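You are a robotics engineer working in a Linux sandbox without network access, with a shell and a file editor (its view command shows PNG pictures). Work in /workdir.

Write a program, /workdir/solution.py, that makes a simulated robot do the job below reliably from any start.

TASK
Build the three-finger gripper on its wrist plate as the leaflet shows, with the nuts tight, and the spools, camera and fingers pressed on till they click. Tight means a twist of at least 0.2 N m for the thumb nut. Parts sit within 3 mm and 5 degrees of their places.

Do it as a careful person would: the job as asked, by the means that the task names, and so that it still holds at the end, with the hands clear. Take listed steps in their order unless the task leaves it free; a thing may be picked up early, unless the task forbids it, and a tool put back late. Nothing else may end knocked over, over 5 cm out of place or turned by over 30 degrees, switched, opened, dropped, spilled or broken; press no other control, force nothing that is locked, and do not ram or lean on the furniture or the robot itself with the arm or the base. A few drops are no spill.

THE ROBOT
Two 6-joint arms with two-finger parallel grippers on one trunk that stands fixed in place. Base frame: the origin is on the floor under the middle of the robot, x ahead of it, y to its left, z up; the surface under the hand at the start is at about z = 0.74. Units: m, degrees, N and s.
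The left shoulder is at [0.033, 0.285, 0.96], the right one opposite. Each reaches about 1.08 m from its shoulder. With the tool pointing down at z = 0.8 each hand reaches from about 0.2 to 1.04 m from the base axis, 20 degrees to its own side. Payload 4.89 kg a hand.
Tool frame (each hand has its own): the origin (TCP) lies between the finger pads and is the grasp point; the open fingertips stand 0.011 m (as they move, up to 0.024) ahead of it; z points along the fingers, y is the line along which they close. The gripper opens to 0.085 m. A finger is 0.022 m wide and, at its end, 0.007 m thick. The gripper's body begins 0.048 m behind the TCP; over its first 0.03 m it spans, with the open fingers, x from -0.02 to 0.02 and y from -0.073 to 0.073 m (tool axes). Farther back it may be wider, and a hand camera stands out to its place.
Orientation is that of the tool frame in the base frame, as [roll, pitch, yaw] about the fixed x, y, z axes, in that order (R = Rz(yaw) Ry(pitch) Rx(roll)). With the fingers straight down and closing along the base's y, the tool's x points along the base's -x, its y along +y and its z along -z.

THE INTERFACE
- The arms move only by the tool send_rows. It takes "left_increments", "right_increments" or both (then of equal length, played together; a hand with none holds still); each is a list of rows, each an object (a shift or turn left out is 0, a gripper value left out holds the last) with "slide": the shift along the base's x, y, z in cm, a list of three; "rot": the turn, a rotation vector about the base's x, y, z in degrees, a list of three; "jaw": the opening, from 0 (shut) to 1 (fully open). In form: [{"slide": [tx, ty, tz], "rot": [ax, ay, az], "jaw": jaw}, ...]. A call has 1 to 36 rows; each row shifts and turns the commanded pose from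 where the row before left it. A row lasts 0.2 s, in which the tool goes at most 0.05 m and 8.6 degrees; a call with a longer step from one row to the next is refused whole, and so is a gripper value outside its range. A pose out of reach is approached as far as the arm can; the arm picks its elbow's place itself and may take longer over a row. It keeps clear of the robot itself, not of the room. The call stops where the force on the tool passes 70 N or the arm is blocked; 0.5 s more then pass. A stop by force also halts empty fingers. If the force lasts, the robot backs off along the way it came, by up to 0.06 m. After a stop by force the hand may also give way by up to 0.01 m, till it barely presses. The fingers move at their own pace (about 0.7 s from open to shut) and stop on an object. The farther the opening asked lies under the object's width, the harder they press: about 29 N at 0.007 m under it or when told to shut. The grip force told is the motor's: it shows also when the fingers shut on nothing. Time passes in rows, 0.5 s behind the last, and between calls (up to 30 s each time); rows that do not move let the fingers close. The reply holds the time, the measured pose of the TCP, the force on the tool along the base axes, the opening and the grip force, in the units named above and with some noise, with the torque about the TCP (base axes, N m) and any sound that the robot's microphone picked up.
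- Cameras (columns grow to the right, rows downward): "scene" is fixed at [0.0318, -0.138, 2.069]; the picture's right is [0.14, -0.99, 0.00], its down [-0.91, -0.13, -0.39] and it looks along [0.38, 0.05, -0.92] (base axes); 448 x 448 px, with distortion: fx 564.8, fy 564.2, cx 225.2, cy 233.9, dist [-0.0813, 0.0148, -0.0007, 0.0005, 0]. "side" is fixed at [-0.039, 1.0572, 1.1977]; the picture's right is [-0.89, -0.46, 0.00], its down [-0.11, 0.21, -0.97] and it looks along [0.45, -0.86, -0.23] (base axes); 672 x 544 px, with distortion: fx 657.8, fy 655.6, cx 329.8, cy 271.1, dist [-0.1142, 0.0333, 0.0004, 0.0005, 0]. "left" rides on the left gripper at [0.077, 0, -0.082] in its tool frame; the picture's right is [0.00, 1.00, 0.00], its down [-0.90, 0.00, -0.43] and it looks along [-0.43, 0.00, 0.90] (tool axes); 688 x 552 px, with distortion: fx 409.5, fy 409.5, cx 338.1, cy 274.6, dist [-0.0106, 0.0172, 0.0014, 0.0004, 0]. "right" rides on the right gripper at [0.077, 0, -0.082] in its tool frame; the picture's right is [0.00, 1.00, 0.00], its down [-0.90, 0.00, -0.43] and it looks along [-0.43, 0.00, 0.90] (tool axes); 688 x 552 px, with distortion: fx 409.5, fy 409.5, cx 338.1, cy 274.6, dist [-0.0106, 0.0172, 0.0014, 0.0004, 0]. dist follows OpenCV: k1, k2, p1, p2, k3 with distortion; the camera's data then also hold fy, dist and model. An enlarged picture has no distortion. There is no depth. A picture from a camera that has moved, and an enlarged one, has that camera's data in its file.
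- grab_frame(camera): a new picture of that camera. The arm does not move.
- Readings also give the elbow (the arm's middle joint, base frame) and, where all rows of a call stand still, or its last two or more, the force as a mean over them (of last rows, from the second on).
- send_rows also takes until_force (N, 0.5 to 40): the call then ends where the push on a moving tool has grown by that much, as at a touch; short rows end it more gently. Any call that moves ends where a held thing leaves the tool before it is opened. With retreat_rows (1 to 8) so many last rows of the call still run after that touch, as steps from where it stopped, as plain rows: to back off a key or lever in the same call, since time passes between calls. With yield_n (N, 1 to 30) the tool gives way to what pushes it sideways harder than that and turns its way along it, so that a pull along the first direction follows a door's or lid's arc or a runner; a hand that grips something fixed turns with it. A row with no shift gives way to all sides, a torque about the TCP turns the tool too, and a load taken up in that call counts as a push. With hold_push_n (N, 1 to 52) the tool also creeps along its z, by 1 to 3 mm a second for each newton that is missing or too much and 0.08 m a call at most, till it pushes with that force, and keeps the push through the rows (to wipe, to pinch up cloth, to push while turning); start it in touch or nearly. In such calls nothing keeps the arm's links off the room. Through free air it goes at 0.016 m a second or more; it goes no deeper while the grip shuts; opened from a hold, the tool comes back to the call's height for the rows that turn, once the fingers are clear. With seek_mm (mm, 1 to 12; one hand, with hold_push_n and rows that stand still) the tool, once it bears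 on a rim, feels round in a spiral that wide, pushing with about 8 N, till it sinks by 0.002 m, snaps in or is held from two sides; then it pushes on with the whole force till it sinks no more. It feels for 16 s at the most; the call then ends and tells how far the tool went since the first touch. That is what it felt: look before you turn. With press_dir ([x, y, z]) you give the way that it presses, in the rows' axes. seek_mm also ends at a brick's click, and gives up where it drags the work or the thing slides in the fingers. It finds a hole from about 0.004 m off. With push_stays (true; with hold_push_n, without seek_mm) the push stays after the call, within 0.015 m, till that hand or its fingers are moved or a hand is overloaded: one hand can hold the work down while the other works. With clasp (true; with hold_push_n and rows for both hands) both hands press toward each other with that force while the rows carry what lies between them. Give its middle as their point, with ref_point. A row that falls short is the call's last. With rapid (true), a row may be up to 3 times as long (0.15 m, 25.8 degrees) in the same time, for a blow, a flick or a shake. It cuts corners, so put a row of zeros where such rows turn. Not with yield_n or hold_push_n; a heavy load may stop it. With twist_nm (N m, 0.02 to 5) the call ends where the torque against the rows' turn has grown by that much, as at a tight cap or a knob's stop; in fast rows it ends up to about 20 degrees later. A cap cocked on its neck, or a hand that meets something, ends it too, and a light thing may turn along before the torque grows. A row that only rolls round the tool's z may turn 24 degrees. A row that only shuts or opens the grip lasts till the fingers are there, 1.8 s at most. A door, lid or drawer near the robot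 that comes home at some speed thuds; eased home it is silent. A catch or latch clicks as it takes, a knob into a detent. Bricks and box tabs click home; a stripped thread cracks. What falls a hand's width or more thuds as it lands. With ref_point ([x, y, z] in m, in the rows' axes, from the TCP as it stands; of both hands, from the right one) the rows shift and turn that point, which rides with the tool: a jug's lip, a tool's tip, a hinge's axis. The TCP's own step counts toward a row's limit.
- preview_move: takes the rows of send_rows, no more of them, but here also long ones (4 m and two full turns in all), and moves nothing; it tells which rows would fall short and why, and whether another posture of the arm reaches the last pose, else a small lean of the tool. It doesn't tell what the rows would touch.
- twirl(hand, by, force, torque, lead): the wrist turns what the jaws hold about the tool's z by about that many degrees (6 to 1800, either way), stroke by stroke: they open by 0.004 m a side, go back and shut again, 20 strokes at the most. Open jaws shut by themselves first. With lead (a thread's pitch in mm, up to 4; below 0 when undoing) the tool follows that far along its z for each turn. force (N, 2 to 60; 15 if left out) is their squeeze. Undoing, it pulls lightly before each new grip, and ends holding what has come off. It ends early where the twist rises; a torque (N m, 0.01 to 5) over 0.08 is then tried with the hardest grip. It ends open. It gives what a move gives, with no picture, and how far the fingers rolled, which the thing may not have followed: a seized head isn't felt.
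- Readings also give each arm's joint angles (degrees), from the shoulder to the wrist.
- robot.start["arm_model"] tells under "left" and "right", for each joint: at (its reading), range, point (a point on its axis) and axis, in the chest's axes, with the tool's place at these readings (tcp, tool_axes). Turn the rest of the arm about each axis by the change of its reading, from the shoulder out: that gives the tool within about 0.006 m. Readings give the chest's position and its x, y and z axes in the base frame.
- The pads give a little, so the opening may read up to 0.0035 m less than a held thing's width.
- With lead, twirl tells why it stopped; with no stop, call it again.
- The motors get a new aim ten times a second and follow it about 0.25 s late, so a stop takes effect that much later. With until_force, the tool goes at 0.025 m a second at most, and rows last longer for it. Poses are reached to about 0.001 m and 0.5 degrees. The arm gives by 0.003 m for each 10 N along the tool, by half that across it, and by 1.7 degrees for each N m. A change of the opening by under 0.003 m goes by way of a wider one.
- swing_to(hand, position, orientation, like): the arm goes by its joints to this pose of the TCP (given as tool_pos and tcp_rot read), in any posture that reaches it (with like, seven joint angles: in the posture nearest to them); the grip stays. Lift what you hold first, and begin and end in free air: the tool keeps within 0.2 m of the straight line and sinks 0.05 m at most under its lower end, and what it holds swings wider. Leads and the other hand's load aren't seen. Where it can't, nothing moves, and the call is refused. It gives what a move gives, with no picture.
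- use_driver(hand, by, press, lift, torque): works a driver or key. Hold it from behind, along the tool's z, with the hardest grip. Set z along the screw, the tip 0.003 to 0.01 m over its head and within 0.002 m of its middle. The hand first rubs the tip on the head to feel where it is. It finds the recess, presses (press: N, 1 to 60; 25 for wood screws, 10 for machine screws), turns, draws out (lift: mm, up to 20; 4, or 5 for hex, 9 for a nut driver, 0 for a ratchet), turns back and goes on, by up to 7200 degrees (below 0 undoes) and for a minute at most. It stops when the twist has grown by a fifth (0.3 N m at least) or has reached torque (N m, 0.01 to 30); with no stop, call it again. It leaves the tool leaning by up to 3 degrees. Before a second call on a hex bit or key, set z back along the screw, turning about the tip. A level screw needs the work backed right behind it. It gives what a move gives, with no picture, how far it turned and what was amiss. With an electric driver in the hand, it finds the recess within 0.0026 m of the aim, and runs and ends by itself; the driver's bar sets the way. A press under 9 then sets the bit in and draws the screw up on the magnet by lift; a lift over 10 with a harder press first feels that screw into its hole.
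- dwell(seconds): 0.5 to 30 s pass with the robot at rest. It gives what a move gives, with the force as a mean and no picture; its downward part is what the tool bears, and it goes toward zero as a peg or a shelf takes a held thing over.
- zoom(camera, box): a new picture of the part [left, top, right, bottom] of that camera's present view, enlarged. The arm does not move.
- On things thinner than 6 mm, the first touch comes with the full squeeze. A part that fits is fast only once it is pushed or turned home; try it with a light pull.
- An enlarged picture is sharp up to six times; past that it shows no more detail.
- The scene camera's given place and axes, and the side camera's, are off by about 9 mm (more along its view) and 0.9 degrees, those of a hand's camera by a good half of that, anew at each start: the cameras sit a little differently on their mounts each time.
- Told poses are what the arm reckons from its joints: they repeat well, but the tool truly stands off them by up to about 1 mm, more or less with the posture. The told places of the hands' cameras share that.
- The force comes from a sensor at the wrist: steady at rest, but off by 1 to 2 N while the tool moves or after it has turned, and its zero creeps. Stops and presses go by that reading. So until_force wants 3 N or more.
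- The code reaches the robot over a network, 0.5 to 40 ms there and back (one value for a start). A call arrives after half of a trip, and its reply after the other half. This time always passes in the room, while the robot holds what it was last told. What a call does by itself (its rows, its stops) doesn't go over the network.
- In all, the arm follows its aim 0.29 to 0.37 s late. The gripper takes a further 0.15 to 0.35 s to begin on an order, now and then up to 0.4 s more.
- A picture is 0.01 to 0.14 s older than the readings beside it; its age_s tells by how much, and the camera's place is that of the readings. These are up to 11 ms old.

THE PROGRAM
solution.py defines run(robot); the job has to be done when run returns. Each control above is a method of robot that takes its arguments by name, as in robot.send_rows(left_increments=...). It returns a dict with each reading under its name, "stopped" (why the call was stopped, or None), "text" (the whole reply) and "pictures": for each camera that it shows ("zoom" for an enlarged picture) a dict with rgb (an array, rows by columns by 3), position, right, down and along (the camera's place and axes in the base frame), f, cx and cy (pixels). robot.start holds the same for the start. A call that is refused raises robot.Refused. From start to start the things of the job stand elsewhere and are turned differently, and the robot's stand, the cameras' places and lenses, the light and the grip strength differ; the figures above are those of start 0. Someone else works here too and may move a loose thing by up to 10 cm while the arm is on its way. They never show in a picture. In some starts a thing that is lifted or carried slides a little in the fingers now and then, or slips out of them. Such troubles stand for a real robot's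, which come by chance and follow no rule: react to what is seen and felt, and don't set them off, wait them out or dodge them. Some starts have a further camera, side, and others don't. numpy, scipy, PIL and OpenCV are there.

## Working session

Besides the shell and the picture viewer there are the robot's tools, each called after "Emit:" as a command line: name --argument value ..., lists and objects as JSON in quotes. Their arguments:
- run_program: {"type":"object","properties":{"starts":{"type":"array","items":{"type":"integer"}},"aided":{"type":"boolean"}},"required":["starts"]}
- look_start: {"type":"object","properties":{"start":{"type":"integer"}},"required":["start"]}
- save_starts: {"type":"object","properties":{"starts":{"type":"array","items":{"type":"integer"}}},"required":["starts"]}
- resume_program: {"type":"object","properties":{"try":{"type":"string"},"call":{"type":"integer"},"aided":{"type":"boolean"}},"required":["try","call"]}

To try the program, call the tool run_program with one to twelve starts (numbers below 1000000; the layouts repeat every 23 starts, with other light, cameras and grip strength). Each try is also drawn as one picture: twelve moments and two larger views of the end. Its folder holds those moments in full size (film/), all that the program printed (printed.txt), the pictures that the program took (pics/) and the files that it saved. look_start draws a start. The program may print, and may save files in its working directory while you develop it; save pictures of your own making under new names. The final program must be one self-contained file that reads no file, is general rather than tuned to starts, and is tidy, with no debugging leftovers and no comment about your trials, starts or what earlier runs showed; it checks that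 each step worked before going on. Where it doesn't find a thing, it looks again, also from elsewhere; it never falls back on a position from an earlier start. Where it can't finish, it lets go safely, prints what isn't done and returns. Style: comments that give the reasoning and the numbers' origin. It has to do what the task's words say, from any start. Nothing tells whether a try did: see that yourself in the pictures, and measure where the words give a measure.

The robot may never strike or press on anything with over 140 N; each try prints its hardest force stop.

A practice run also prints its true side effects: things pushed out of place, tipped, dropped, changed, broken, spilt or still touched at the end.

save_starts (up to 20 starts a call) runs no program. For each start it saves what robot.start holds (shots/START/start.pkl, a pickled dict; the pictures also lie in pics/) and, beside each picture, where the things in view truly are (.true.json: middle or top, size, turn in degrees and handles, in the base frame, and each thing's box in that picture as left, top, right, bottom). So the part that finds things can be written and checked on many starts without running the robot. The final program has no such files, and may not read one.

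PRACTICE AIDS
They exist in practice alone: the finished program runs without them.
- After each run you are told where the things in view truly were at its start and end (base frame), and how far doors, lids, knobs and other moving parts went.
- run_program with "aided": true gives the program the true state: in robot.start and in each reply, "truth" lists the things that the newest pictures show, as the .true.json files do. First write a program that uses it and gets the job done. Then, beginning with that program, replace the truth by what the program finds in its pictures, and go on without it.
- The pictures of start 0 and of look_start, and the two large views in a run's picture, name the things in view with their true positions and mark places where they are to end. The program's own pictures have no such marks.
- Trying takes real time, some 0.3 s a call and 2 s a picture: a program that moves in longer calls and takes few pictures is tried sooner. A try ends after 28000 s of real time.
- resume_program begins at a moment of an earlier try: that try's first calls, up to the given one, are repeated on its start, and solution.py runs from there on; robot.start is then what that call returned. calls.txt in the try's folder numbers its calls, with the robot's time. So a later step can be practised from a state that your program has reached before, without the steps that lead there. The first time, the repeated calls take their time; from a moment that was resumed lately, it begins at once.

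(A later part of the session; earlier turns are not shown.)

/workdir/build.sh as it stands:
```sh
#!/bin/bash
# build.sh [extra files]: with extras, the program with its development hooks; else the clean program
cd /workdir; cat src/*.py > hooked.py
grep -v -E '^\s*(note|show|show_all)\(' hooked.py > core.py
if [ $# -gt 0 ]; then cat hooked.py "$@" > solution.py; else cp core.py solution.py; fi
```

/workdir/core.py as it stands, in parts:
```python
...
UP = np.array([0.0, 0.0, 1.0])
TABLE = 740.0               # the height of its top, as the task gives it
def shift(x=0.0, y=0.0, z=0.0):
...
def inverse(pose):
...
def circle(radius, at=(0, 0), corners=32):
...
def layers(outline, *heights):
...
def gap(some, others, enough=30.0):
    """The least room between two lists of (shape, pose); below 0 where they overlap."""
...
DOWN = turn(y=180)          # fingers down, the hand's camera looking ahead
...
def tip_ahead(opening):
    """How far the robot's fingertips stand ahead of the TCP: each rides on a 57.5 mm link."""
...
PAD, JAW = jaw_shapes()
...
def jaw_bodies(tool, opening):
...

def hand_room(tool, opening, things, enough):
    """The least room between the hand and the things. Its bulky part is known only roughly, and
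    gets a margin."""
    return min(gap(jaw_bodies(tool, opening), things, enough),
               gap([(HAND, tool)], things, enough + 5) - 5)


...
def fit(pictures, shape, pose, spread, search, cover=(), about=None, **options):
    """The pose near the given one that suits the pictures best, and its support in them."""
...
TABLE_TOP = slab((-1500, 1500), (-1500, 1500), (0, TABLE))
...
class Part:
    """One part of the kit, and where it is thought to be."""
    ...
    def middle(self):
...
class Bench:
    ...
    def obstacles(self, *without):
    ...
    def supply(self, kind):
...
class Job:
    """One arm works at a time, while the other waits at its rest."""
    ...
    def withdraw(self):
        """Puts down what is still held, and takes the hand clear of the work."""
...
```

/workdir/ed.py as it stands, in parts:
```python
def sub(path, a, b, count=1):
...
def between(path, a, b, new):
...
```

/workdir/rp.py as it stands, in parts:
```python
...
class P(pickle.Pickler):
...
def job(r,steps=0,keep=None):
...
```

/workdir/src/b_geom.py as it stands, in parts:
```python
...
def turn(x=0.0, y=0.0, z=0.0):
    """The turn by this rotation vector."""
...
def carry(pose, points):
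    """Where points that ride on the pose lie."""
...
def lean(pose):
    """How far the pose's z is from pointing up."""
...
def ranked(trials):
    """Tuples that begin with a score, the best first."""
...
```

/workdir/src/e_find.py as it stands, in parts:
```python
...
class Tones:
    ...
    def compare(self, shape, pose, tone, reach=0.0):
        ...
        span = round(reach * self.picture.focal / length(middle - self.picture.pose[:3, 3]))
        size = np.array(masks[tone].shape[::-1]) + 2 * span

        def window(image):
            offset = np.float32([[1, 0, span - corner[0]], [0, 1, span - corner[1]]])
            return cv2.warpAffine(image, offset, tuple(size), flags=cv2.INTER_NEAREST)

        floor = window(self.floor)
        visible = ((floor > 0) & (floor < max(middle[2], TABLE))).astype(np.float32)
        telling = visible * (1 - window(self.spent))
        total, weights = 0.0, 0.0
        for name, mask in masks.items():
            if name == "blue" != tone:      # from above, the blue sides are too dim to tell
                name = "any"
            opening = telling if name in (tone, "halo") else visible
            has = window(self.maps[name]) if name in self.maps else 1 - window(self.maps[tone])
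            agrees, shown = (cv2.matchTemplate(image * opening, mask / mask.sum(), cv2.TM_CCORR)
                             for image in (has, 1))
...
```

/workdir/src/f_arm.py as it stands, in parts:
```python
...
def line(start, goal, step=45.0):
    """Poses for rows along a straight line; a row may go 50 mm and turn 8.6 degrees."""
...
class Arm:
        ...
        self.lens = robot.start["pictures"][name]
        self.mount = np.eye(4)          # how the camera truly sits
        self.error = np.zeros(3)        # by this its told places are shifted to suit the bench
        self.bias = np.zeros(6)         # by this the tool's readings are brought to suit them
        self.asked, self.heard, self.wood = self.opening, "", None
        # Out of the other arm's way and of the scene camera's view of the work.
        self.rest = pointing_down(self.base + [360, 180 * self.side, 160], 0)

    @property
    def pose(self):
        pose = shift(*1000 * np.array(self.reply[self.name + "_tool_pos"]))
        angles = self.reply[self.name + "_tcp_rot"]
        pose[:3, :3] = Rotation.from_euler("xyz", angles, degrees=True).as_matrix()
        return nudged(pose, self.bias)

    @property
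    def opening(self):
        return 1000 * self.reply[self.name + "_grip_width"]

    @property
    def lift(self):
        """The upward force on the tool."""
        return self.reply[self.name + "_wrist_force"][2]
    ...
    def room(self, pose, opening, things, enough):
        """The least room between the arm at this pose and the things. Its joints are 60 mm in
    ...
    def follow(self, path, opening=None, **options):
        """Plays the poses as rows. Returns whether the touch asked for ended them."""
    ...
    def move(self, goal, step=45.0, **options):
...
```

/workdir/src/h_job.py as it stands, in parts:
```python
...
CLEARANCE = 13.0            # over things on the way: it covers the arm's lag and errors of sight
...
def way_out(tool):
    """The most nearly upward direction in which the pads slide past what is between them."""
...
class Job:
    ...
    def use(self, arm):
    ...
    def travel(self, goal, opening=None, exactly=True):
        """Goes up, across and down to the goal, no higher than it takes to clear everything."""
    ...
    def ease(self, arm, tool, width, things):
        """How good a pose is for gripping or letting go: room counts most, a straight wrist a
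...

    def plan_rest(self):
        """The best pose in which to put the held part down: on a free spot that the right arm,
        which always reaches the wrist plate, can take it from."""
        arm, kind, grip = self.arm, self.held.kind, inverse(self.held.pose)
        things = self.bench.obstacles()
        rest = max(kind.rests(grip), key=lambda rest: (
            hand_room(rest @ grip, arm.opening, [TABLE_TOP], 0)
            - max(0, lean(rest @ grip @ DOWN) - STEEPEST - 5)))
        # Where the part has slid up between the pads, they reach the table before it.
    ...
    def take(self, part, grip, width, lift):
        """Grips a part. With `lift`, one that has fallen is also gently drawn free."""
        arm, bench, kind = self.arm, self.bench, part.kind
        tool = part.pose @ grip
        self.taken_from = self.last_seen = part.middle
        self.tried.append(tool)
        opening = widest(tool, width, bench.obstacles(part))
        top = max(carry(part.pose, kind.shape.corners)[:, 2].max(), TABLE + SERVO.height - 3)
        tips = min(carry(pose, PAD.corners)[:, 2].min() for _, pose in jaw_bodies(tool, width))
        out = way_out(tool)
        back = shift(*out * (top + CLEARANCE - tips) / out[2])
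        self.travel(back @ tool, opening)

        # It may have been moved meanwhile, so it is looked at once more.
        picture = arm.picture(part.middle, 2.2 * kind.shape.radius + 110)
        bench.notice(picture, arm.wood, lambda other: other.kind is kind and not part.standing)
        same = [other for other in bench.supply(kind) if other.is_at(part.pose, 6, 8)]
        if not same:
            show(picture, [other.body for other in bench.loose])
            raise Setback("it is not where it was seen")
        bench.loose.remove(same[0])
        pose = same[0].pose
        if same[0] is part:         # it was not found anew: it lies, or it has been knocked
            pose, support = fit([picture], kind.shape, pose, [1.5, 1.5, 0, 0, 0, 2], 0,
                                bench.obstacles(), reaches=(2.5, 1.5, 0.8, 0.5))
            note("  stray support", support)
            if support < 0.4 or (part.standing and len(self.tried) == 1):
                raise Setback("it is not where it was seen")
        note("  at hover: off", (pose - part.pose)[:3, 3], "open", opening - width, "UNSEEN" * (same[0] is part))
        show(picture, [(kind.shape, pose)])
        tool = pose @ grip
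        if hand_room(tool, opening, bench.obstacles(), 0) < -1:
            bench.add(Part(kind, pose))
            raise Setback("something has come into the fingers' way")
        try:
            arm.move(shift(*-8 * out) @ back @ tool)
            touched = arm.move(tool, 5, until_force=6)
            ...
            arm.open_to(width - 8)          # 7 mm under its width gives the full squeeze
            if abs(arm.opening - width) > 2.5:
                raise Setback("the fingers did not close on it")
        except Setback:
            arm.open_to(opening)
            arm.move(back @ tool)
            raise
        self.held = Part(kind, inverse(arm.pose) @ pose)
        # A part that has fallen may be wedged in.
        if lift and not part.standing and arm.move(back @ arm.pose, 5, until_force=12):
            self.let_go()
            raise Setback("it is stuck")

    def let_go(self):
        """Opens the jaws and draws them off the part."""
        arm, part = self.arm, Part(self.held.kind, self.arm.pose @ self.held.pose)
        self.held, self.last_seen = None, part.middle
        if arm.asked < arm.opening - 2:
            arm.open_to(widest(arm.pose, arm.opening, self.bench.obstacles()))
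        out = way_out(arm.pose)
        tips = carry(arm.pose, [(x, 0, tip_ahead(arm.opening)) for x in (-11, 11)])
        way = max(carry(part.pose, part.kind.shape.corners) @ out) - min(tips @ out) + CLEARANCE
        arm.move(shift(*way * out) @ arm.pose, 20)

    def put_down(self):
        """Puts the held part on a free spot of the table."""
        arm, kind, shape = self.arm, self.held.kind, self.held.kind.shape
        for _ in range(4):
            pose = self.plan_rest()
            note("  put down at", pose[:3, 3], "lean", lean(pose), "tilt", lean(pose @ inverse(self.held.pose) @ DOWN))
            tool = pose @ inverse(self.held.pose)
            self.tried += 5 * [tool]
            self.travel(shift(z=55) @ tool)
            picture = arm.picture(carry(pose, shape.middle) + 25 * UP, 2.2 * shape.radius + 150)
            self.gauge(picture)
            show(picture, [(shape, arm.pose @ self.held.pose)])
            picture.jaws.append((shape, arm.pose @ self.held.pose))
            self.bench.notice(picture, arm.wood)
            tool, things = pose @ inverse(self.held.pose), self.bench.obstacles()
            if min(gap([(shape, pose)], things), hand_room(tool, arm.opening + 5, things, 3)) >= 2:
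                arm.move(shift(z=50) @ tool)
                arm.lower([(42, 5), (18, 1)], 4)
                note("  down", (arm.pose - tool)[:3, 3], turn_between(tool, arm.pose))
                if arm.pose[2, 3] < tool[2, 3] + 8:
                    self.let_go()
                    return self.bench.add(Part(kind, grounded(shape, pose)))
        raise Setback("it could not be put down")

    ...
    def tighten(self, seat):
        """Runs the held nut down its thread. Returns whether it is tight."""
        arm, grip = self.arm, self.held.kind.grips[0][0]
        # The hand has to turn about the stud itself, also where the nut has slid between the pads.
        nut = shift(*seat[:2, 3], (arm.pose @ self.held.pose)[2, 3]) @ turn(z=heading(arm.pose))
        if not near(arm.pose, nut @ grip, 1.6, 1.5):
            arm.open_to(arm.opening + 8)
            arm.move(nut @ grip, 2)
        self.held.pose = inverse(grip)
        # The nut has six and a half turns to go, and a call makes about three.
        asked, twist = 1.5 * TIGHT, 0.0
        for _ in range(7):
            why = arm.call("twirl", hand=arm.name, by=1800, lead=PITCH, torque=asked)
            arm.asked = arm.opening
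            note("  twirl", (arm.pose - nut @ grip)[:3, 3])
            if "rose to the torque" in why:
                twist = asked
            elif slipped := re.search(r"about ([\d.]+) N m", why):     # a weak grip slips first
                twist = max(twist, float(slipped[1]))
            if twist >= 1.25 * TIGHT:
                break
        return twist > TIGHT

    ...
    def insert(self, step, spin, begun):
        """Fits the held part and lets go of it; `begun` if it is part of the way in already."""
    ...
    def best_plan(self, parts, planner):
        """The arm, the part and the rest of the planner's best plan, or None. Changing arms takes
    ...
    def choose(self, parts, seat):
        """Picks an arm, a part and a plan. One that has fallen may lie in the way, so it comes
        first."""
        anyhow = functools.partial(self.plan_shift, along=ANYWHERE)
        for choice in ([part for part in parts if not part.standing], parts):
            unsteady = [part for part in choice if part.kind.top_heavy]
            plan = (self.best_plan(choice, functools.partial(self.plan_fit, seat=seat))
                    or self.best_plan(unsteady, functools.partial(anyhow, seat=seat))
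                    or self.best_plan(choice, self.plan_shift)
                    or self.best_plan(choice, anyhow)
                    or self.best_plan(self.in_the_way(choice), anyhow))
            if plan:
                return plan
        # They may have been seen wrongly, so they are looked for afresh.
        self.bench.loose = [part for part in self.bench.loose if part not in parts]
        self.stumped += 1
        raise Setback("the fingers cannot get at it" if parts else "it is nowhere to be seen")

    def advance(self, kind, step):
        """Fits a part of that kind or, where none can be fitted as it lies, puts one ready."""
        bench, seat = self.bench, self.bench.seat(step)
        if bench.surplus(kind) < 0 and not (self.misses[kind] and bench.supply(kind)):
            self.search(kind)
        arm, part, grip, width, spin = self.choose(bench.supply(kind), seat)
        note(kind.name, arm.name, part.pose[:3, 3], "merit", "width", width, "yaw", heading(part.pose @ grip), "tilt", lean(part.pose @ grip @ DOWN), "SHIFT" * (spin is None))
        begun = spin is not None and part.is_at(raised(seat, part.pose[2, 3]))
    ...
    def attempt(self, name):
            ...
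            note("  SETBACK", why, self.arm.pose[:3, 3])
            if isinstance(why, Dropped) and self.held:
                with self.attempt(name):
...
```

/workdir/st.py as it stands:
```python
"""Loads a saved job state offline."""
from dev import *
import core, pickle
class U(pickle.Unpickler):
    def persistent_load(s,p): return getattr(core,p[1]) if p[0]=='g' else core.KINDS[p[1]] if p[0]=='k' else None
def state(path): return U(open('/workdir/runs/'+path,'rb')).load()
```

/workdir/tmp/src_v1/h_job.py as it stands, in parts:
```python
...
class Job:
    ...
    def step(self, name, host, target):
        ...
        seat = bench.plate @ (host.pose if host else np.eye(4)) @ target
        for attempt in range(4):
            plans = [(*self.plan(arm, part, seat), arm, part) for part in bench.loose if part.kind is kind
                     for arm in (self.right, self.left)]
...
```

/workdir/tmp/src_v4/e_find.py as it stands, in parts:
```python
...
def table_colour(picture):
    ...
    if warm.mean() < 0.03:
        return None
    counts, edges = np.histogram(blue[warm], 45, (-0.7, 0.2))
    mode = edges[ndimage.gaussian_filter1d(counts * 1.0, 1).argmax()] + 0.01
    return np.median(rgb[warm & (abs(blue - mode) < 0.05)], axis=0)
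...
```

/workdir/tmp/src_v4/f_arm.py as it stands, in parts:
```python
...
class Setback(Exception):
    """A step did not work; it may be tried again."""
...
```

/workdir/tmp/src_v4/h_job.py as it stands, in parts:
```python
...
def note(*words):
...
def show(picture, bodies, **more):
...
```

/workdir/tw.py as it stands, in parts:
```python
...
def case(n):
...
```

```bash
cd /workdir && cat > /tmp/e1.py <<'EOF'
import sys; sys.path.insert(0,'/workdir')
from ed import *
H='src/h_job.py'
sub(H,'''        # A part that has fallen may be wedged in.
        if lift and not part.standing and arm.move(back @ arm.pose, 5, until_force=12):
            self.let_go()
            raise Setback("it is stuck")
''','''        if not lift:
            return
        # A part that has fallen, or is close to something, may be wedged in.
        aside = self.way_aside() if gap([(kind.shape, pose)], [TABLE_TOP]) < 1.5 else np.zeros(3)
        free = shift(*aside) @ arm.pose
        if (aside.any() or not part.standing) and arm.follow(
                line(arm.pose, free, 5) + [free] * 2 + line(free, back @ free, 5), until_force=12):
            self.let_go()
            raise Setback("it is stuck")

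    def way_aside(self):
        """The least shift, just off the table, after which the held part can go straight up. It
        may reach under the rim of the wrist plate, which overhangs its clamp."""
        arm, things = self.arm, self.bench.obstacles()
        shape, pose = self.held.kind.shape, arm.pose @ self.held.pose
        rings = [layers(circle(radius, corners=24), 1) for radius in range(3, 46, 3)]
        for way in np.vstack([np.zeros(3)] + rings):
            if all(gap([(shape, shift(*way + z * UP) @ pose)], things, 2.5) >= 2.5
                   for z in (10, 0, 20, 30)):
                if arm.room(shift(*way) @ arm.pose, arm.opening, things, 1) >= 1:
                    return way
        return np.zeros(3)
''')
sub(H,'"""Grips a part. With `lift`, one that has fallen is also gently drawn free."""','"""Grips a part. With `lift`, it is also gently drawn free if need be."""')
sub(H,'''        for _ in range(4):
            pose = self.plan_rest()''','''        for attempt in range(4):
            pose = self.plan_rest()''')
sub(H,'''                if arm.pose[2, 3] < tool[2, 3] + 8:
''','''                # An early touch may be on something unseen; if it recurs, the part hangs askew.
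                if arm.pose[2, 3] < tool[2, 3] + 8 or attempt:
''')
sub(H,'''            if isinstance(why, Dropped) and self.held:''','''            if self.held and (isinstance(why, Dropped) or not self.arm.gripping):''')
sub(H,'''        if arm.asked < arm.opening - 2:
''','''        if arm.gripping:
''')
sub(H,'''        self.held.pose = inverse(grip)
''','''        self.held.pose, arm.asked = inverse(grip), np.inf       # a twirl ends with open jaws
''')
sub(H,'''            arm.asked = arm.opening
''','')
sub('src/f_arm.py','''    @property
    def lift(self):''','''    @property
    def gripping(self):
        """Whether something keeps the jaws from closing as far as they were asked to."""
        return self.asked < self.opening - 2

    @property
    def lift(self):''')
between(H,'''        if not same:
''','''        note("  at hover''','''        bench.loose = [other for other in bench.loose if other not in same]
        if same and same[0] is not part:
            pose = same[0].pose
        else:
            # It lies, shows against something else or has been knocked, so its edges must tell.
            pose, support = fit([picture], *part.body, [1.5, 1.5, 0, 0, 0, 2], 0,
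                                bench.obstacles(), reaches=(2.5, 1.5, 0.8, 0.5))
            note("  stray support", support)
            examined = same and (len(self.tried) > 1 or not part.standing)
            if support < (0.4 if examined else 0.75):
                show(picture, [other.body for other in bench.loose])
                raise Setback("it is not where it was seen")
''')
sub(H,''', "UNSEEN" * (same[0] is part))''',''')''')
sub('src/e_find.py','''        visible = ((floor > 0) & (floor < max(middle[2], TABLE))).astype(np.float32)
''','''        # Of an upright steel part, only the top has its tone.
        level = middle[2] + (tone == "pale") * abs(pose[2, 2]) * shape.height / 2
        visible = ((floor > 0) & (floor < max(level, TABLE))).astype(np.float32)
''')
EOF
cat /tmp/bash_jobs.1000/83f716d23930/stdout /tmp/bash_jobs.1000/83f716d23930/stderr; python /tmp/e1.py && ./build.sh; sleep 45; cat /tmp/bash_jobs.1000/83f716d23930/stdout
```

```text
[(('camera', 0), 1), (('camera', 1), 2), (('finger', 0), 4), (('finger', 1), 14), (('finger tip', 0), 7), (('finger tip', 1), 14), (('pillar', 1), 9), (('servo', 0), 6), (('servo', 1), 11), (('spool', 0), 3), (('spool', 1), 3), (('thumb', 0), 1), (('thumb', 1), 8), (('thumb nut', 0), 3), (('thumb nut', 1), 14)]
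[2, 11, 18, 22, 26, 29, 30, 33, 35, 37, 38, 39, 43, 44, 50, 57, 60, 76, 80, 81, 87, 89, 95, 96, 97]
2 plate finger [87. 37.] L90: FAIL the fingers cannot get at it 18s
11 plate servo [ 43. -58.] L90: FAIL the fingers cannot get at it 16s
18 plate finger tip [15. 78.] L180: FAIL the fingers cannot get at it 144s
22 plate finger [-15. -58.] L90: FAIL the fingers cannot get at it 13s
26 plate finger tip [-36.  79.] L90: FAIL the fingers cannot get at it 92s
29 plate finger tip [-62.  58.] L90: FAIL the fingers cannot get at it 70s
30 plate servo [-45.  69.] L90: FAIL the fingers cannot get at it 18s
33 plate finger tip [47. 71.] L90: FAIL the fingers cannot get at it 74s
35 plate servo [33. 77.] L90: FAIL the fingers cannot get at it 17s
37 plate spool [-36.  78.] L90: FAIL the fingers cannot get at it 51s
38 plate spool [ -1. -55.] L90: FAIL the fingers cannot get at it 57s
39 plate finger tip [ 31. -57.] L90: FAIL the fingers cannot get at it 86s
43 plate thumb nut [-10.  81.] L67: FAIL the fingers cannot get at it 66s
44 plate thumb [-41. -61.] L80: FAIL the fingers cannot get at it 13s
50 rack finger [ 11. -34.] L80: FAIL the fingers cannot get at it 2s
57 plate servo [71. 46.] L90: FAIL the fingers cannot get at it 16s
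60 plate spool [-27.  75.] L90: FAIL the fingers cannot get at it 55s
76 rack thumb nut [ 74. -33.] L67: FAIL the fingers cannot get at it 16s
80 plate finger tip [-68.  47.] L90: FAIL the fingers cannot get at it 84s
81 plate servo [50. 80.] L90: FAIL the fingers cannot get at it 15s
87 plate camera [-29. -61.] L180: FAIL the fingers cannot get at it 130s
89 plate finger tip [ 14. -55.] L180: FAIL the fingers cannot get at it 140s
95 plate thumb nut [-37. -58.] L180: FAIL the fingers cannot get at it 122s
96 plate finger [ 18. -56.] L80: FAIL the fingers cannot get at it 17s
97 plate servo [  8. -70.] L90: FAIL the fingers cannot get at it 50s
```

```bash
cd /workdir && cat > /tmp/e2.py <<'EOF'
import sys; sys.path.insert(0,'/workdir')
from ed import *
H='src/h_job.py'
sub(H,'''    def plan_rest(self):''','''    def plan_shove(self, arm, part, things):
        """The best way for this arm to push a part 30 mm along or away from what it lies against,
        with the back of its shut jaws: its merit, and the tool's first and last poses."""
        shape, options = part.kind.shape, []
        corners = carry(part.pose, shape.corners)
        for yaw in range(0, 360, 10):
            way = turn(z=yaw)[:3, 1]
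            freed = gap([(shape, shift(*far * way) @ part.pose) for far in (15, 30)], things, 8)
            if freed < min(gap([part.body], things), 0) - 2:
                continue
            rear = min((corners - part.middle) @ way) - 10      # a jaw is 7 to 14 mm thick
            for flip, pitch, aside in itertools.product((0, 180), range(-45, 46, 15),
                                                        range(-20, 21, 4)):
                tool = (shift(*part.middle) @ turn(z=yaw + flip) @ shift(aside) @ turn(y=pitch)
                        @ shift(z=tip_ahead(0)) @ DOWN)
                tool = shift(z=corners[:, 2].min() + 4.5 - lowest_tip(tool, 0)) @ tool
                bite = -gap(jaw_bodies(tool, 0), [part.body], 0)
                if bite > 2.5:
                    options.append((freed + min(bite, 6) - abs(aside) / 8 - (pitch / 35) ** 2,
                                    [shift(*(rear + far) * way) @ tool for far in (-9, 10, 30)]))
        for merit, path in ranked(options):
            if all(self.ease(arm, tool, 0, things) > -np.inf for tool in path):
                return merit, path[0], path[-1]
        return -np.inf, None, None

    def plan_rest(self):''')
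sub(H,'''        tips = min(carry(pose, PAD.corners)[:, 2].min() for _, pose in jaw_bodies(tool, width))
        out = way_out(tool)
        back = shift(*out * (top + CLEARANCE - tips) / out[2])
''','''        out = way_out(tool)
        back = shift(*out * (top + CLEARANCE - lowest_tip(tool, width)) / out[2])
''')
sub('src/b_geom.py','''def hand_room(''','''def lowest_tip(tool, opening):
    return min(carry(pose, PAD.corners)[:, 2].min() for _, pose in jaw_bodies(tool, opening))


def hand_room(''')
sub(H,'''    def put_down(self):''','''    def dislodge(self, parts):
        """Shoves one of these parts, none of which can be gripped. They may also have been seen
        wrongly, so they are looked for afresh in any case."""
        plan = self.best_plan(parts, self.plan_shove)
        if plan:
            arm, part, first, last = plan
            self.use(arm)
            self.travel(shift(z=55) @ first, 0)
            self.last_seen = part.middle
        self.bench.loose = [part for part in self.bench.loose if part not in parts]
        if not plan:
            self.stumped += 1
            raise Setback("the fingers cannot get at it" if parts else "it is nowhere to be seen")
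        if not arm.move(first, 4, until_force=6):
            arm.move(last, 2, until_force=8)
        arm.move(shift(*(first - last)[:3, 3] / 10) @ arm.pose)
        arm.move(shift(z=55) @ arm.pose)

    def put_down(self):''')
sub(H,'''        # They may have been seen wrongly, so they are looked for afresh.
        self.bench.loose = [part for part in self.bench.loose if part not in parts]
        self.stumped += 1
        raise Setback("the fingers cannot get at it" if parts else "it is nowhere to be seen")

''','''        return None

''')
sub(H,'''"""Picks an arm, a part and a plan. One that has fallen may lie in the way, so it comes
        first."""''','''"""Picks an arm, a part and a plan, if there is any. A part that has fallen may lie in the
        way, so it comes first."""''')
sub(H,'''        arm, part, grip, width, spin = self.choose(bench.supply(kind), seat)
''','''        plan = self.choose(bench.supply(kind), seat)
        if not plan:
            return self.dislodge(bench.supply(kind))
        arm, part, grip, width, spin = plan
''')
EOF
python /tmp/e2.py && ./build.sh && cat > /tmp/t6.py <<'EOF'
import sys; sys.path.insert(0,'/workdir')
from tw import *
def two(n):
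    j,p,step,which=case(n); t=time.time(); plan=j.best_plan([p],j.plan_shove)
    if not plan: return print(n,p.kind.name,'NONE',round(time.time()-t),flush=True)
    arm,_,a,b=plan; w=(b-a)[:3,3]/39
    print(n,p.kind.name,arm.name,'tilt %.0f'%lean(a@DOWN),'start gap %.1f'%hand_room(a,0,[p.body],20),'freed %.1f'%gap([(p.kind.shape,shift(*30*w)@p.pose)],j.bench.obstacles(p)),round(time.time()-t),flush=True)
with Pool(2) as P: P.map(two,[2, 11, 18, 22, 26, 29, 30, 33, 35, 37, 38, 39, 43, 44, 50, 57, 60, 76, 80, 81, 87, 89, 95, 96, 97],1)
EOF
OMP_NUM_THREADS=1 timeout 240 python /tmp/t6.py
```

```text
Traceback (most recent call last):
  File "/tmp/e2.py", line 36, in <module>
    sub('src/b_geom.py','''def hand_room(''','''def lowest_tip(tool, opening):
    ~~~^^^^^^^^^^^^^^^^^^^^^^^^^^^^^^^^^^^^^^^^^^^^^^^^^^^^^^^^^^^^^^^^^^^^^^^
  File "/workdir/ed.py", line 3, in sub
    s=open(path).read(); assert a in s, (path,a); open(path,'w').write(s.replace(a,b,count))
                                ^^^^^^
AssertionError: ('/workdir/src/b_geom.py', 'def hand_room(')
python3.13: can't open file '/tmp/t6.py': [Errno 2] No such file or directory
```

```bash
cd /workdir && grep -n "def hand_room\|def lowest_tip\|def plan_shove\|def dislodge\|lowest_tip(\|def way_aside" src/*.py
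```

```text
src/c_parts.py:45:def hand_room(tool, opening, things, enough):
src/h_job.py:342:    def plan_shove(self, arm, part, things):
src/h_job.py:357:                tool = shift(z=corners[:, 2].min() + 4.5 - lowest_tip(tool, 0)) @ tool
src/h_job.py:411:        back = shift(*out * (top + CLEARANCE - lowest_tip(tool, width)) / out[2])
src/h_job.py:459:    def way_aside(self):
```

```bash
cd /workdir && python - <<'EOF'
s=open('/tmp/e2.py').read()
head=s[:s.index("sub(H,")]
rest=s[s.index("sub('src/b_geom.py'"):].replace("src/b_geom.py","src/c_parts.py")
exec(head+rest)
EOF
./build.sh; cat > /tmp/t6.py <<'EOF'
import sys; sys.path.insert(0,'/workdir')
from tw import *
def two(n):
    j,p,step,which=case(n); t=time.time(); plan=j.best_plan([p],j.plan_shove)
    if not plan: return print(n,p.kind.name,'NONE',round(time.time()-t),flush=True)
    arm,_,a,b=plan; w=(b-a)[:3,3]/39
    print(n,p.kind.name,arm.name,'tilt %.0f'%lean(a@DOWN),'start gap %.1f'%hand_room(a,0,[p.body],20),'freed %.1f'%gap([(p.kind.shape,shift(*30*w)@p.pose)],j.bench.obstacles(p)),round(time.time()-t),flush=True)
with Pool(2) as P: P.map(two,[2, 11, 18, 22, 26, 29, 30, 33, 35, 37, 38, 39, 43, 44, 50, 57, 60, 76, 80, 81, 87, 89, 95, 96, 97],1)
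EOF
OMP_NUM_THREADS=1 timeout 240 python /tmp/t6.py
```

```text
2 finger right tilt 15 start gap 11.3 freed 16.9 6
11 servo right tilt 0 start gap 4.3 freed 15.5 13
18 finger tip right tilt 15 start gap 5.2 freed 5.4 46
26 finger tip right tilt 15 start gap 6.5 freed 17.7 6
22 finger right tilt 30 start gap 6.8 freed 5.1 51
30 servo NONE 27
29 finger tip right tilt 30 start gap 8.9 freed 12.8 33
35 servo right tilt 15 start gap 4.9 freed 15.5 18
37 spool right tilt 30 start gap 6.5 freed 8.9 19
33 finger tip right tilt 30 start gap 7.9 freed 19.5 39
38 spool right tilt 15 start gap 7.3 freed 10.1 31
43 thumb nut right tilt 30 start gap 8.3 freed 15.6 19
39 finger tip right tilt 30 start gap 7.2 freed 5.3 51
44 thumb right tilt 15 start gap 5.0 freed 11.1 4
57 servo right tilt 45 start gap 7.1 freed 14.5 9
50 finger right tilt 15 start gap 5.3 freed 5.1 14
76 thumb nut right tilt 0 start gap 7.1 freed 17.9 8
60 spool right tilt 0 start gap 5.9 freed 9.8 19
81 servo right tilt 15 start gap 5.2 freed 7.2 7
80 finger tip right tilt 30 start gap 8.9 freed 17.9 28
```

```bash
cd /workdir && pkill -f t6.py; ls; cat dbg.py; ls -d */022* 022* 2>/dev/null; d=$(ls -d */022_start19); cat $d/printed.txt | head -40; grep -n "twirl" $d/calls.txt | cut -c1-120 | tail -12; tail -3 $d/calls.txt | cut -c1-150
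```

```text
b1.py
b2.py
b3.py
b4.py
b5.py
build.sh
core.py
dbg.py
dev.py
dg.py
dg2.py
ed.py
ex.py
exp1.py
exp_base.py
fake.py
hooked.py
lg.sh
log.txt
lr.sh
meta.pkl
meta.py
mk.py
mont.py
ov.py
pfit.py
pics
pv.py
resume.txt
rp.py
runs
shots
solution.py
src
st.py
start0
t1.py
t10.py
t11.py
t2.py
t3.py
t4.py
t5.py
t6.py
t7.py
t8.py
t9.py
tab.py
tb.py
tc.py
tc2.py
td.py
td2.py
tg.py
ti.py
tmp
tov.py
tp.py
tr.py
truth.py
tv.py
tw.py
vis.py
x_bow.py
x_drops.py
x_fing.py
x_over.py
x_reach.py
x_stress.py


# ---- development hooks ----
import pickle, os, time, traceback
np.set_printoptions(precision=2, suppress=True, linewidth=200)
_S = dict(calls=0, t=0.0, pics=0, zooms=0)
_log = open('log.txt', 'w')
def note(*words):
    print('[%d %.0f]' % (_S['calls'], time.time() - _T0), *[('%.2f' % w if isinstance(w, (float, np.floating)) else w) for w in words], file=_log, flush=True)
_names = {id(v): k for k, v in list(globals().items()) if isinstance(v, Shape)}
_meta = open('meta.pkl', 'wb')
def _b(b): return (_names.get(id(b[0])), b[1]) + tuple([_b(c) for c in x] for x in b[2:])
def show(picture, bodies, **more):
    if 'known' in more: more['known'] = [_b(b) for b in more['known'] if id(b[0]) in _names]
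    pickle.dump(dict(call=_S['calls'], zoom=picture.zoom, pose=picture.pose, jaws=[j for _, j in picture.jaws], bodies=[_b(b) for b in bodies], **more), _meta); _meta.flush()
    im = (255 * (picture.rgb / 255) ** .7).astype(np.uint8)[:, :, ::-1].copy()
    for b in bodies:
        for x, y in Outline(picture, *b).at.round().astype(int): im[y, x] = (0, 255, 0)
    cv2.putText(im, str(_S['calls']), (5, 25), 0, .9, (0, 255, 255), 2)
    _S['pics'] += 1
    cv2.imwrite('ov_%03d_%03d.jpg' % (_S['calls'], _S['pics']), im, [cv2.IMWRITE_JPEG_QUALITY, 92])
def show_all(views, *a, **k):
    for tones in views: show(tones.picture, *a, **k)
_T0, LIMIT_MIN, LIMIT_CALLS = time.time(), 55, 1100
class _Over(BaseException): pass
class _Spy:
    def __init__(s, robot): s._r = robot; s.start = robot.start; s.Refused = robot.Refused
    def __getattr__(s, name):
        f = getattr(s._r, name)
        def call(**k):
            if time.time() - _T0 > LIMIT_MIN * 60 or _S['calls'] > LIMIT_CALLS: raise _Over()
            r = f(**k); _S['calls'] += 1; _S['zooms'] += name == 'zoom'; _S['t'] = r.get('time_s', _S['t']); _S['truth'] = r.get('truth')
            if name not in ('zoom', 'grab_frame'):
                extra = [x for x in r['text'].split('\n') if x and not x.startswith(('time_s', 'left_', 'right_', 'chest', 'left joints', 'right joints', 'stops so far')) and 'as much as was asked; the commanded pose now lies' not in x]
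                if extra: note('     >', name, extra)
            return r
        return call
class _P(pickle.Pickler):
    def persistent_id(s, o):
        if isinstance(o, Shape) and id(o) in _names: return ('g', _names[id(o)])
        if isinstance(o, Kind): return ('k', o.name)
        if isinstance(o, _Spy): return ('r', '')
        if isinstance(o, type) and globals().get(o.__name__) is o: return ('g', o.__name__)
class _U(pickle.Unpickler):
    def persistent_load(s, p): return globals()[p[1]] if p[0] == 'g' else KINDS[p[1]] if p[0] == 'k' else _S['robot']
_picture = Arm.picture
def _numbered(self, *a):
    p = _picture(self, *a); p.zoom = _S['zooms']; return p
Arm.picture = _numbered
_step = Job.step
def _saving_step(self, *a, **k):
    with open('state_%03d.pkl' % _S['calls'], 'wb') as f: _P(f).dump(self)
    return _step(self, *a, **k)
Job.step = _saving_step
_run = run
def run(robot):
    _S['robot'] = spy = _Spy(robot)
    try:
        if robot.start['time_s'] > 1:
            path = open('/workdir/resume.txt').read().strip(); _S['calls'] = int(path[-7:-4])
            job = _U(open('/workdir/runs/' + path, 'rb')).load()
            for arm in (job.left, job.right): arm.reply = robot.start
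            globals().get('experiment', lambda j: (j.build(), j.withdraw()))(job)
        else: _run(spy)
    except _Over:
        note('TIME LIMIT'); print('time limit')
    except Exception:
        note(traceback.format_exc()); print(traceback.format_exc()[-200:])
runs/022_start101
runs/022_start14
runs/022_start15
runs/022_start16
runs/022_start17
runs/022_start18
runs/022_start19
runs/022_start202
runs/022_start303
runs/022_start404
pillar: it slipped out of the fingers
palm plate: it does not sit between the fingers as it should
palm plate: it could not be put down
palm plate: it could not be put down
palm plate: it could not be put down
palm plate: it could not be put down
palm plate: it could not be put down
palm plate: it could not be put down
palm plate: it could not be put down
palm plate: it is not where it was seen
thumb nut: it slipped out of the fingers
thumb nut: the fingers cannot get at it
thumb nut: the fingers cannot get at it
thumb nut: the fingers cannot get at it
Stopped: the thumb nut could not be fitted
Not fitted: thumb nut, camera, thumb, finger, finger, finger tip, finger tip, finger tip
370:370 830.2 s twirl
371:371 893.7 s twirl
372:372 972.6 s twirl
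373:373 1002.2 s twirl
405:405 1167.9 s twirl
406:406 1231.0 s twirl
407:407 1294.3 s twirl
408:408 1349.8 s twirl
409:409 1410.4 s twirl
410:410 1475.3 s twirl
411:411 1535.1 s twirl
436 1658.0 s send_rows
437 1658.0 s zoom
438 1692.0 s send_rows
```

```bash
cd /workdir && cat > /tmp/mk.py <<'EOF'
import sys; sys.path.insert(0,'/workdir')
from rp import *
j=job('22_19',12); b=j.bench
b.loose=[p for p in b.loose if p.kind.name!='thumb nut']; j.last_seen=np.array([507,-237,752.])
for a in (j.left,j.right): a.bias=np.zeros(6)
class Q(P):
    def persistent_id(s,o):
        if isinstance(o,type) and getattr(core,o.__name__,None) is o: return ('g',o.__name__)
        return P.persistent_id(s,o)
with open('/workdir/tmp/s19_state_438.pkl','wb') as f: Q(f).dump(j)
print(j.arm.name,[p.kind.name for p in b.loose],b.plate[:3,3])
EOF
OMP_NUM_THREADS=1 python /tmp/mk.py; echo ../tmp/s19_state_438.pkl > resume.txt
cat > x_shove.py <<'EOF'

_sight = Job.sight
Job.tighten = lambda self, seat: True
Job.sight = lambda self, kind, seat: Part(kind, seat) if kind.joint == "thread" and self.fast else _sight(self, kind, seat)
def experiment(job):
    job.step(12); job.withdraw(); print("done")
EOF
./build.sh dbg.py x_shove.py
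```

```text
right ['finger', 'finger tip', 'finger', 'finger tip', 'finger tip', 'thumb', 'camera'] [ 557.08 -150.    740.  ]
```

Emit:
resume_program --try "022_start19" --call 438

```text
start 19: the program ran to its end; ended at 1692 s after 0 calls; force stops 0; side effects: none; picture: runs/023_start19/film.png
truly, at the start (base frame, m): servo motor middle [0.569, 0.057, 0.762], turned -74.0 degrees; spacer pillar middle [0.542, 0.126, 0.761], turned -128.0 degrees; servo motor middle [0.488, -0.068, 0.762], turned -136.0 degrees; spacer pillar middle [0.469, 0.043, 0.761], turned -96.0 degrees; servo motor middle [0.589, -0.017, 0.762], turned -168.0 degrees; spacer pillar middle [0.332, -0.191, 0.761], turned 19.0 degrees; palm plate middle [0.672, -0.168, 0.753], turned 94.0 degrees; finger tip middle [0.438, -0.096, 0.752], turned -174.0 degrees; finger tip middle [0.413, -0.023, 0.752], turned -72.0 degrees; finger tip middle [0.453, -0.137, 0.752], turned 47.0 degrees; tendon spool middle [0.409, -0.162, 0.746], turned -88.0 degrees; tendon spool middle [0.521, -0.012, 0.746], turned -92.0 degrees; tendon spool middle [0.672, 0.008, 0.746], turned 112.0 degrees; thumb nut middle [0.525, -0.301, 0.751], turned 175.0 degrees; thumb nut middle [0.496, -0.237, 0.751], turned 146.0 degrees; thumb nut middle [0.638, -0.439, 0.751], turned 130.0 degrees
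truly, at the end (base frame, m): servo motor middle [0.557, -0.15, 0.78], turned -90.0 degrees; spacer pillar middle [0.529, -0.094, 0.789], turned 128.0 degrees; servo motor middle [0.557, -0.181, 0.78], turned -90.0 degrees; spacer pillar middle [0.529, -0.206, 0.789], turned -81.0 degrees; servo motor middle [0.557, -0.119, 0.78], turned -90.0 degrees; spacer pillar middle [0.61, -0.15, 0.789], turned 31.0 degrees; palm plate middle [0.568, -0.15, 0.823], turned -90.0 degrees; finger tip middle [0.438, -0.096, 0.752], turned -174.0 degrees; finger tip middle [0.403, -0.024, 0.752], turned -89.0 degrees; finger tip middle [0.453, -0.137, 0.752], turned 47.0 degrees; tendon spool middle [0.566, -0.119, 0.8], turned -42.0 degrees; tendon spool middle [0.566, -0.15, 0.8], turned -77.0 degrees; tendon spool middle [0.566, -0.181, 0.8], turned 143.0 degrees; thumb nut middle [0.61, -0.15, 0.827], turned 117.0 degrees; thumb nut middle [0.507, -0.237, 0.753], turned 156.0 degrees; thumb nut middle [0.529, -0.094, 0.827], turned 143.0 degrees
^^^^^^^^^^^^^^^^^^^^^^^^^^
  File "solution.py", line 912, in call
    except self.robot.Refused as refusal:
           ^^^^^^^^^^^^^^^^^^
AttributeError: 'NoneType' object has no attribute 'Refused'
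```

```bash
cd /workdir && sed -i 's/^    job.step(12)/    job.robot = job.left.robot = job.right.robot = _S["robot"]\n    job.step(12)/' x_shove.py && echo 'LIMIT_MIN = 9' >> x_shove.py && ./build.sh dbg.py x_shove.py; ps aux --sort=-%cpu | head -4 | cut -c1-200
```

```text
USER       PID %CPU %MEM    VSZ   RSS TTY      STAT START   TIME COMMAND
root         1  0.5  0.3  67100 14708 ?        S<Ll 00:15   6:35 /process_api --firecracker-init --addr 0.0.0.0:2024 --max-ws-buffer-size 32768 --block-local-connections --log-vsock-port 5002 --contro
root      9000  0.1  0.0      0     0 ?        I    19:08   0:00 [kdamond.0]
```

Emit:
resume_program --try "022_start19" --call 438

```text
start 19: the program ran to its end; ended at 1980 s after 93 calls; force stops 0; side effects: none; picture: runs/024_start19/film.png
truly, at the start (base frame, m): servo motor middle [0.569, 0.057, 0.762], turned -74.0 degrees; spacer pillar middle [0.542, 0.126, 0.761], turned -128.0 degrees; servo motor middle [0.488, -0.068, 0.762], turned -136.0 degrees; spacer pillar middle [0.469, 0.043, 0.761], turned -96.0 degrees; servo motor middle [0.589, -0.017, 0.762], turned -168.0 degrees; spacer pillar middle [0.332, -0.191, 0.761], turned 19.0 degrees; palm plate middle [0.672, -0.168, 0.753], turned 94.0 degrees; finger tip middle [0.438, -0.096, 0.752], turned -174.0 degrees; finger tip middle [0.413, -0.023, 0.752], turned -72.0 degrees; finger tip middle [0.453, -0.137, 0.752], turned 47.0 degrees; tendon spool middle [0.409, -0.162, 0.746], turned -88.0 degrees; tendon spool middle [0.521, -0.012, 0.746], turned -92.0 degrees; tendon spool middle [0.672, 0.008, 0.746], turned 112.0 degrees; thumb nut middle [0.525, -0.301, 0.751], turned 175.0 degrees; thumb nut middle [0.496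, -0.237, 0.751], turned 146.0 degrees; thumb nut middle [0.638, -0.439, 0.751], turned 130.0 degrees
truly, at the end (base frame, m): servo motor middle [0.557, -0.15, 0.78], turned -90.0 degrees; spacer pillar middle [0.529, -0.094, 0.789], turned 128.0 degrees; servo motor middle [0.557, -0.181, 0.78], turned -90.0 degrees; spacer pillar middle [0.529, -0.206, 0.789], turned -81.0 degrees; servo motor middle [0.557, -0.119, 0.78], turned -90.0 degrees; palm plate middle [0.568, -0.15, 0.823], turned -90.0 degrees; finger tip middle [0.438, -0.096, 0.752], turned -174.0 degrees; finger tip middle [0.403, -0.024, 0.752], turned -89.0 degrees; finger tip middle [0.453, -0.137, 0.752], turned 47.0 degrees; thumb nut middle [0.61, -0.15, 0.827], turned 117.0 degrees; thumb nut middle [0.529, -0.206, 0.834], turned -165.0 degrees; thumb nut middle [0.529, -0.094, 0.827], turned 143.0 degrees; palm camera middle [0.734, -0.362, 0.747], turned 101.0 degrees; gripper finger middle [0.591, -0.395, 0.75], turned -90.0 degrees; gripper finger middle [0.441, -0.33, 0.789], turned -90.0 degrees; gripper thumb middle [0.433, -0.39, 0.789], turned -90.0 degrees
thumb nut: it is not where it was seen
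done
```

```bash
cd /workdir && cut -c1-220 runs/024_start19/log.txt
```

```text
[450 63]   examined thumb nut [ 508.47 -237.09  751.  ] 1.49 [ 506.51 -237.16  752.19] 67.05
[467 203]   examined thumb nut [ 486.87 -219.38  751.  ] 1.65 [ 485.83 -219.34  752.19] 67.05
[467 234] thumb nut right [ 436.98 -272.5   744.  ] merit width 18 yaw 2.29 tilt 30.00 SHIFT
[469 258]   at hover: off [-1.37  0.71  0.  ] open 11
[472 265]   put down at [ 546.5  -395.    745.91] lean 79.82 tilt 49.92
[474 273]   in hand [ 0.86 -0.1  -0.16  0.1  -2.    0.28] [-1.19 -0.25  1.4   0.06 -0.35  0.38] [0.79 0.84] 
[476 280]   down [-0.42  0.07  0.99] [-0.11 -0.18  0.11]
[478 288] thumb nut right [ 478.06 -212.83  747.9 ] merit width 25.50 yaw -34.00 tilt 27.20 SHIFT
[480 296]   stray support 0.77
[480 296]   at hover: off [-0.41  0.33  0.  ] open 5.00
[484 307]   put down at [ 547.29 -497.39  747.88] lean 67.05 tilt 22.68
[486 314]   in hand [ 0.1   1.56  0.22 -0.3  -0.93  0.45] [ 0.13  1.67  0.17 -0.05 -1.3   0.  ] [0.79 0.8 ] 
[488 320]   down [ 0.62  0.25 15.81] [-0.22 -0.35  0.07]
[488 321]   put down at [ 582.31 -497.34  747.88] lean 67.05 tilt 21.75
[490 325]   in hand [-0.64  0.19 -0.57 -0.06 -0.07  0.17] [-5.17  0.23 -2.67 -0.   11.29  0.  ] [0.18 0.21] 
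[492 331]   down [ 0.42 -0.56 -6.44] [-0.19  0.01 -0.25]
[493 334] thumb nut right [ 582.31 -497.34  747.88] merit width 25.50 yaw -15.13 tilt 37.05 SHIFT
[495 339]   stray support 0.14
[495 339]   SETBACK it is not where it was seen [ 604.27 -503.88  818.36]
[507 379]   examined thumb nut [ 560.11 -501.27  751.  ] 1.60 [ 557.34 -500.56  752.8 ] 90.00
[507 381] thumb nut right [ 546.76 -497.57  752.8 ] merit width 25.50 yaw -15.76 tilt 50.00 SHIFT
[509 394]   stray support 0.74
[509 394]   at hover: off [ 0.58 -0.19  0.  ] open 11.00
[513 404]   put down at [ 592.08 -535.    740.  ] lean 0.00 tilt 39.89
[515 416]   in hand [ 0.04 -0.26 -0.78  0.44 -0.29 -0.37] [ 0.11 -0.35 -0.85  0.19 -0.31  0.  ] [0.83 0.83] 
[517 426]   down [ 0.09 -0.21 -0.1 ] [-0.25 -0.16  0.22]
[519 429] thumb nut right [ 592.08 -535.    740.  ] merit width 25.50 yaw -30.00 tilt 0.00 
[521 434]   at hover: off [1.69 0.03 0.  ] open 11.00
[526 447]   in hand [-0.02 -0.6  -0.06  0.    0.06  0.  ] [-0.04 -0.58 -0.03  0.02  0.12  0.  ] [0.84 0.84] 
[526 447]   host [-0.16  0.04  0.  ] 0.77
[528 452]   touch [-0.51 -0.03  7.82] [ 0.11 -0.29  0.39]
```

```bash
cd /workdir && python - <<'EOF'
import cv2,glob,numpy as np
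fs=[sorted(glob.glob(f'runs/024_start19/ov_{c}_*.jpg'))[0] for c in (467,480,486,490,495,509)]
ims=[cv2.resize(cv2.imread(f),(516,414)) for f in fs]
cv2.imwrite('tmp/m.png',np.vstack([np.hstack(ims[:3]),np.hstack(ims[3:])]))
EOF
sed -n 482,494p runs/024_start19/calls.txt
```

```text
482 1863.7 s send_rows
483 1864.7 s send_rows
484 1868.2 s send_rows
485 1872.5 s send_rows
486 1872.5 s zoom
487 1874.0 s send_rows
488 1876.4 s send_rows
489 1879.4 s send_rows
490 1879.4 s zoom
491 1880.9 s send_rows
492 1886.4 s send_rows
493 1887.4 s send_rows
494 1892.4 s send_rows
```

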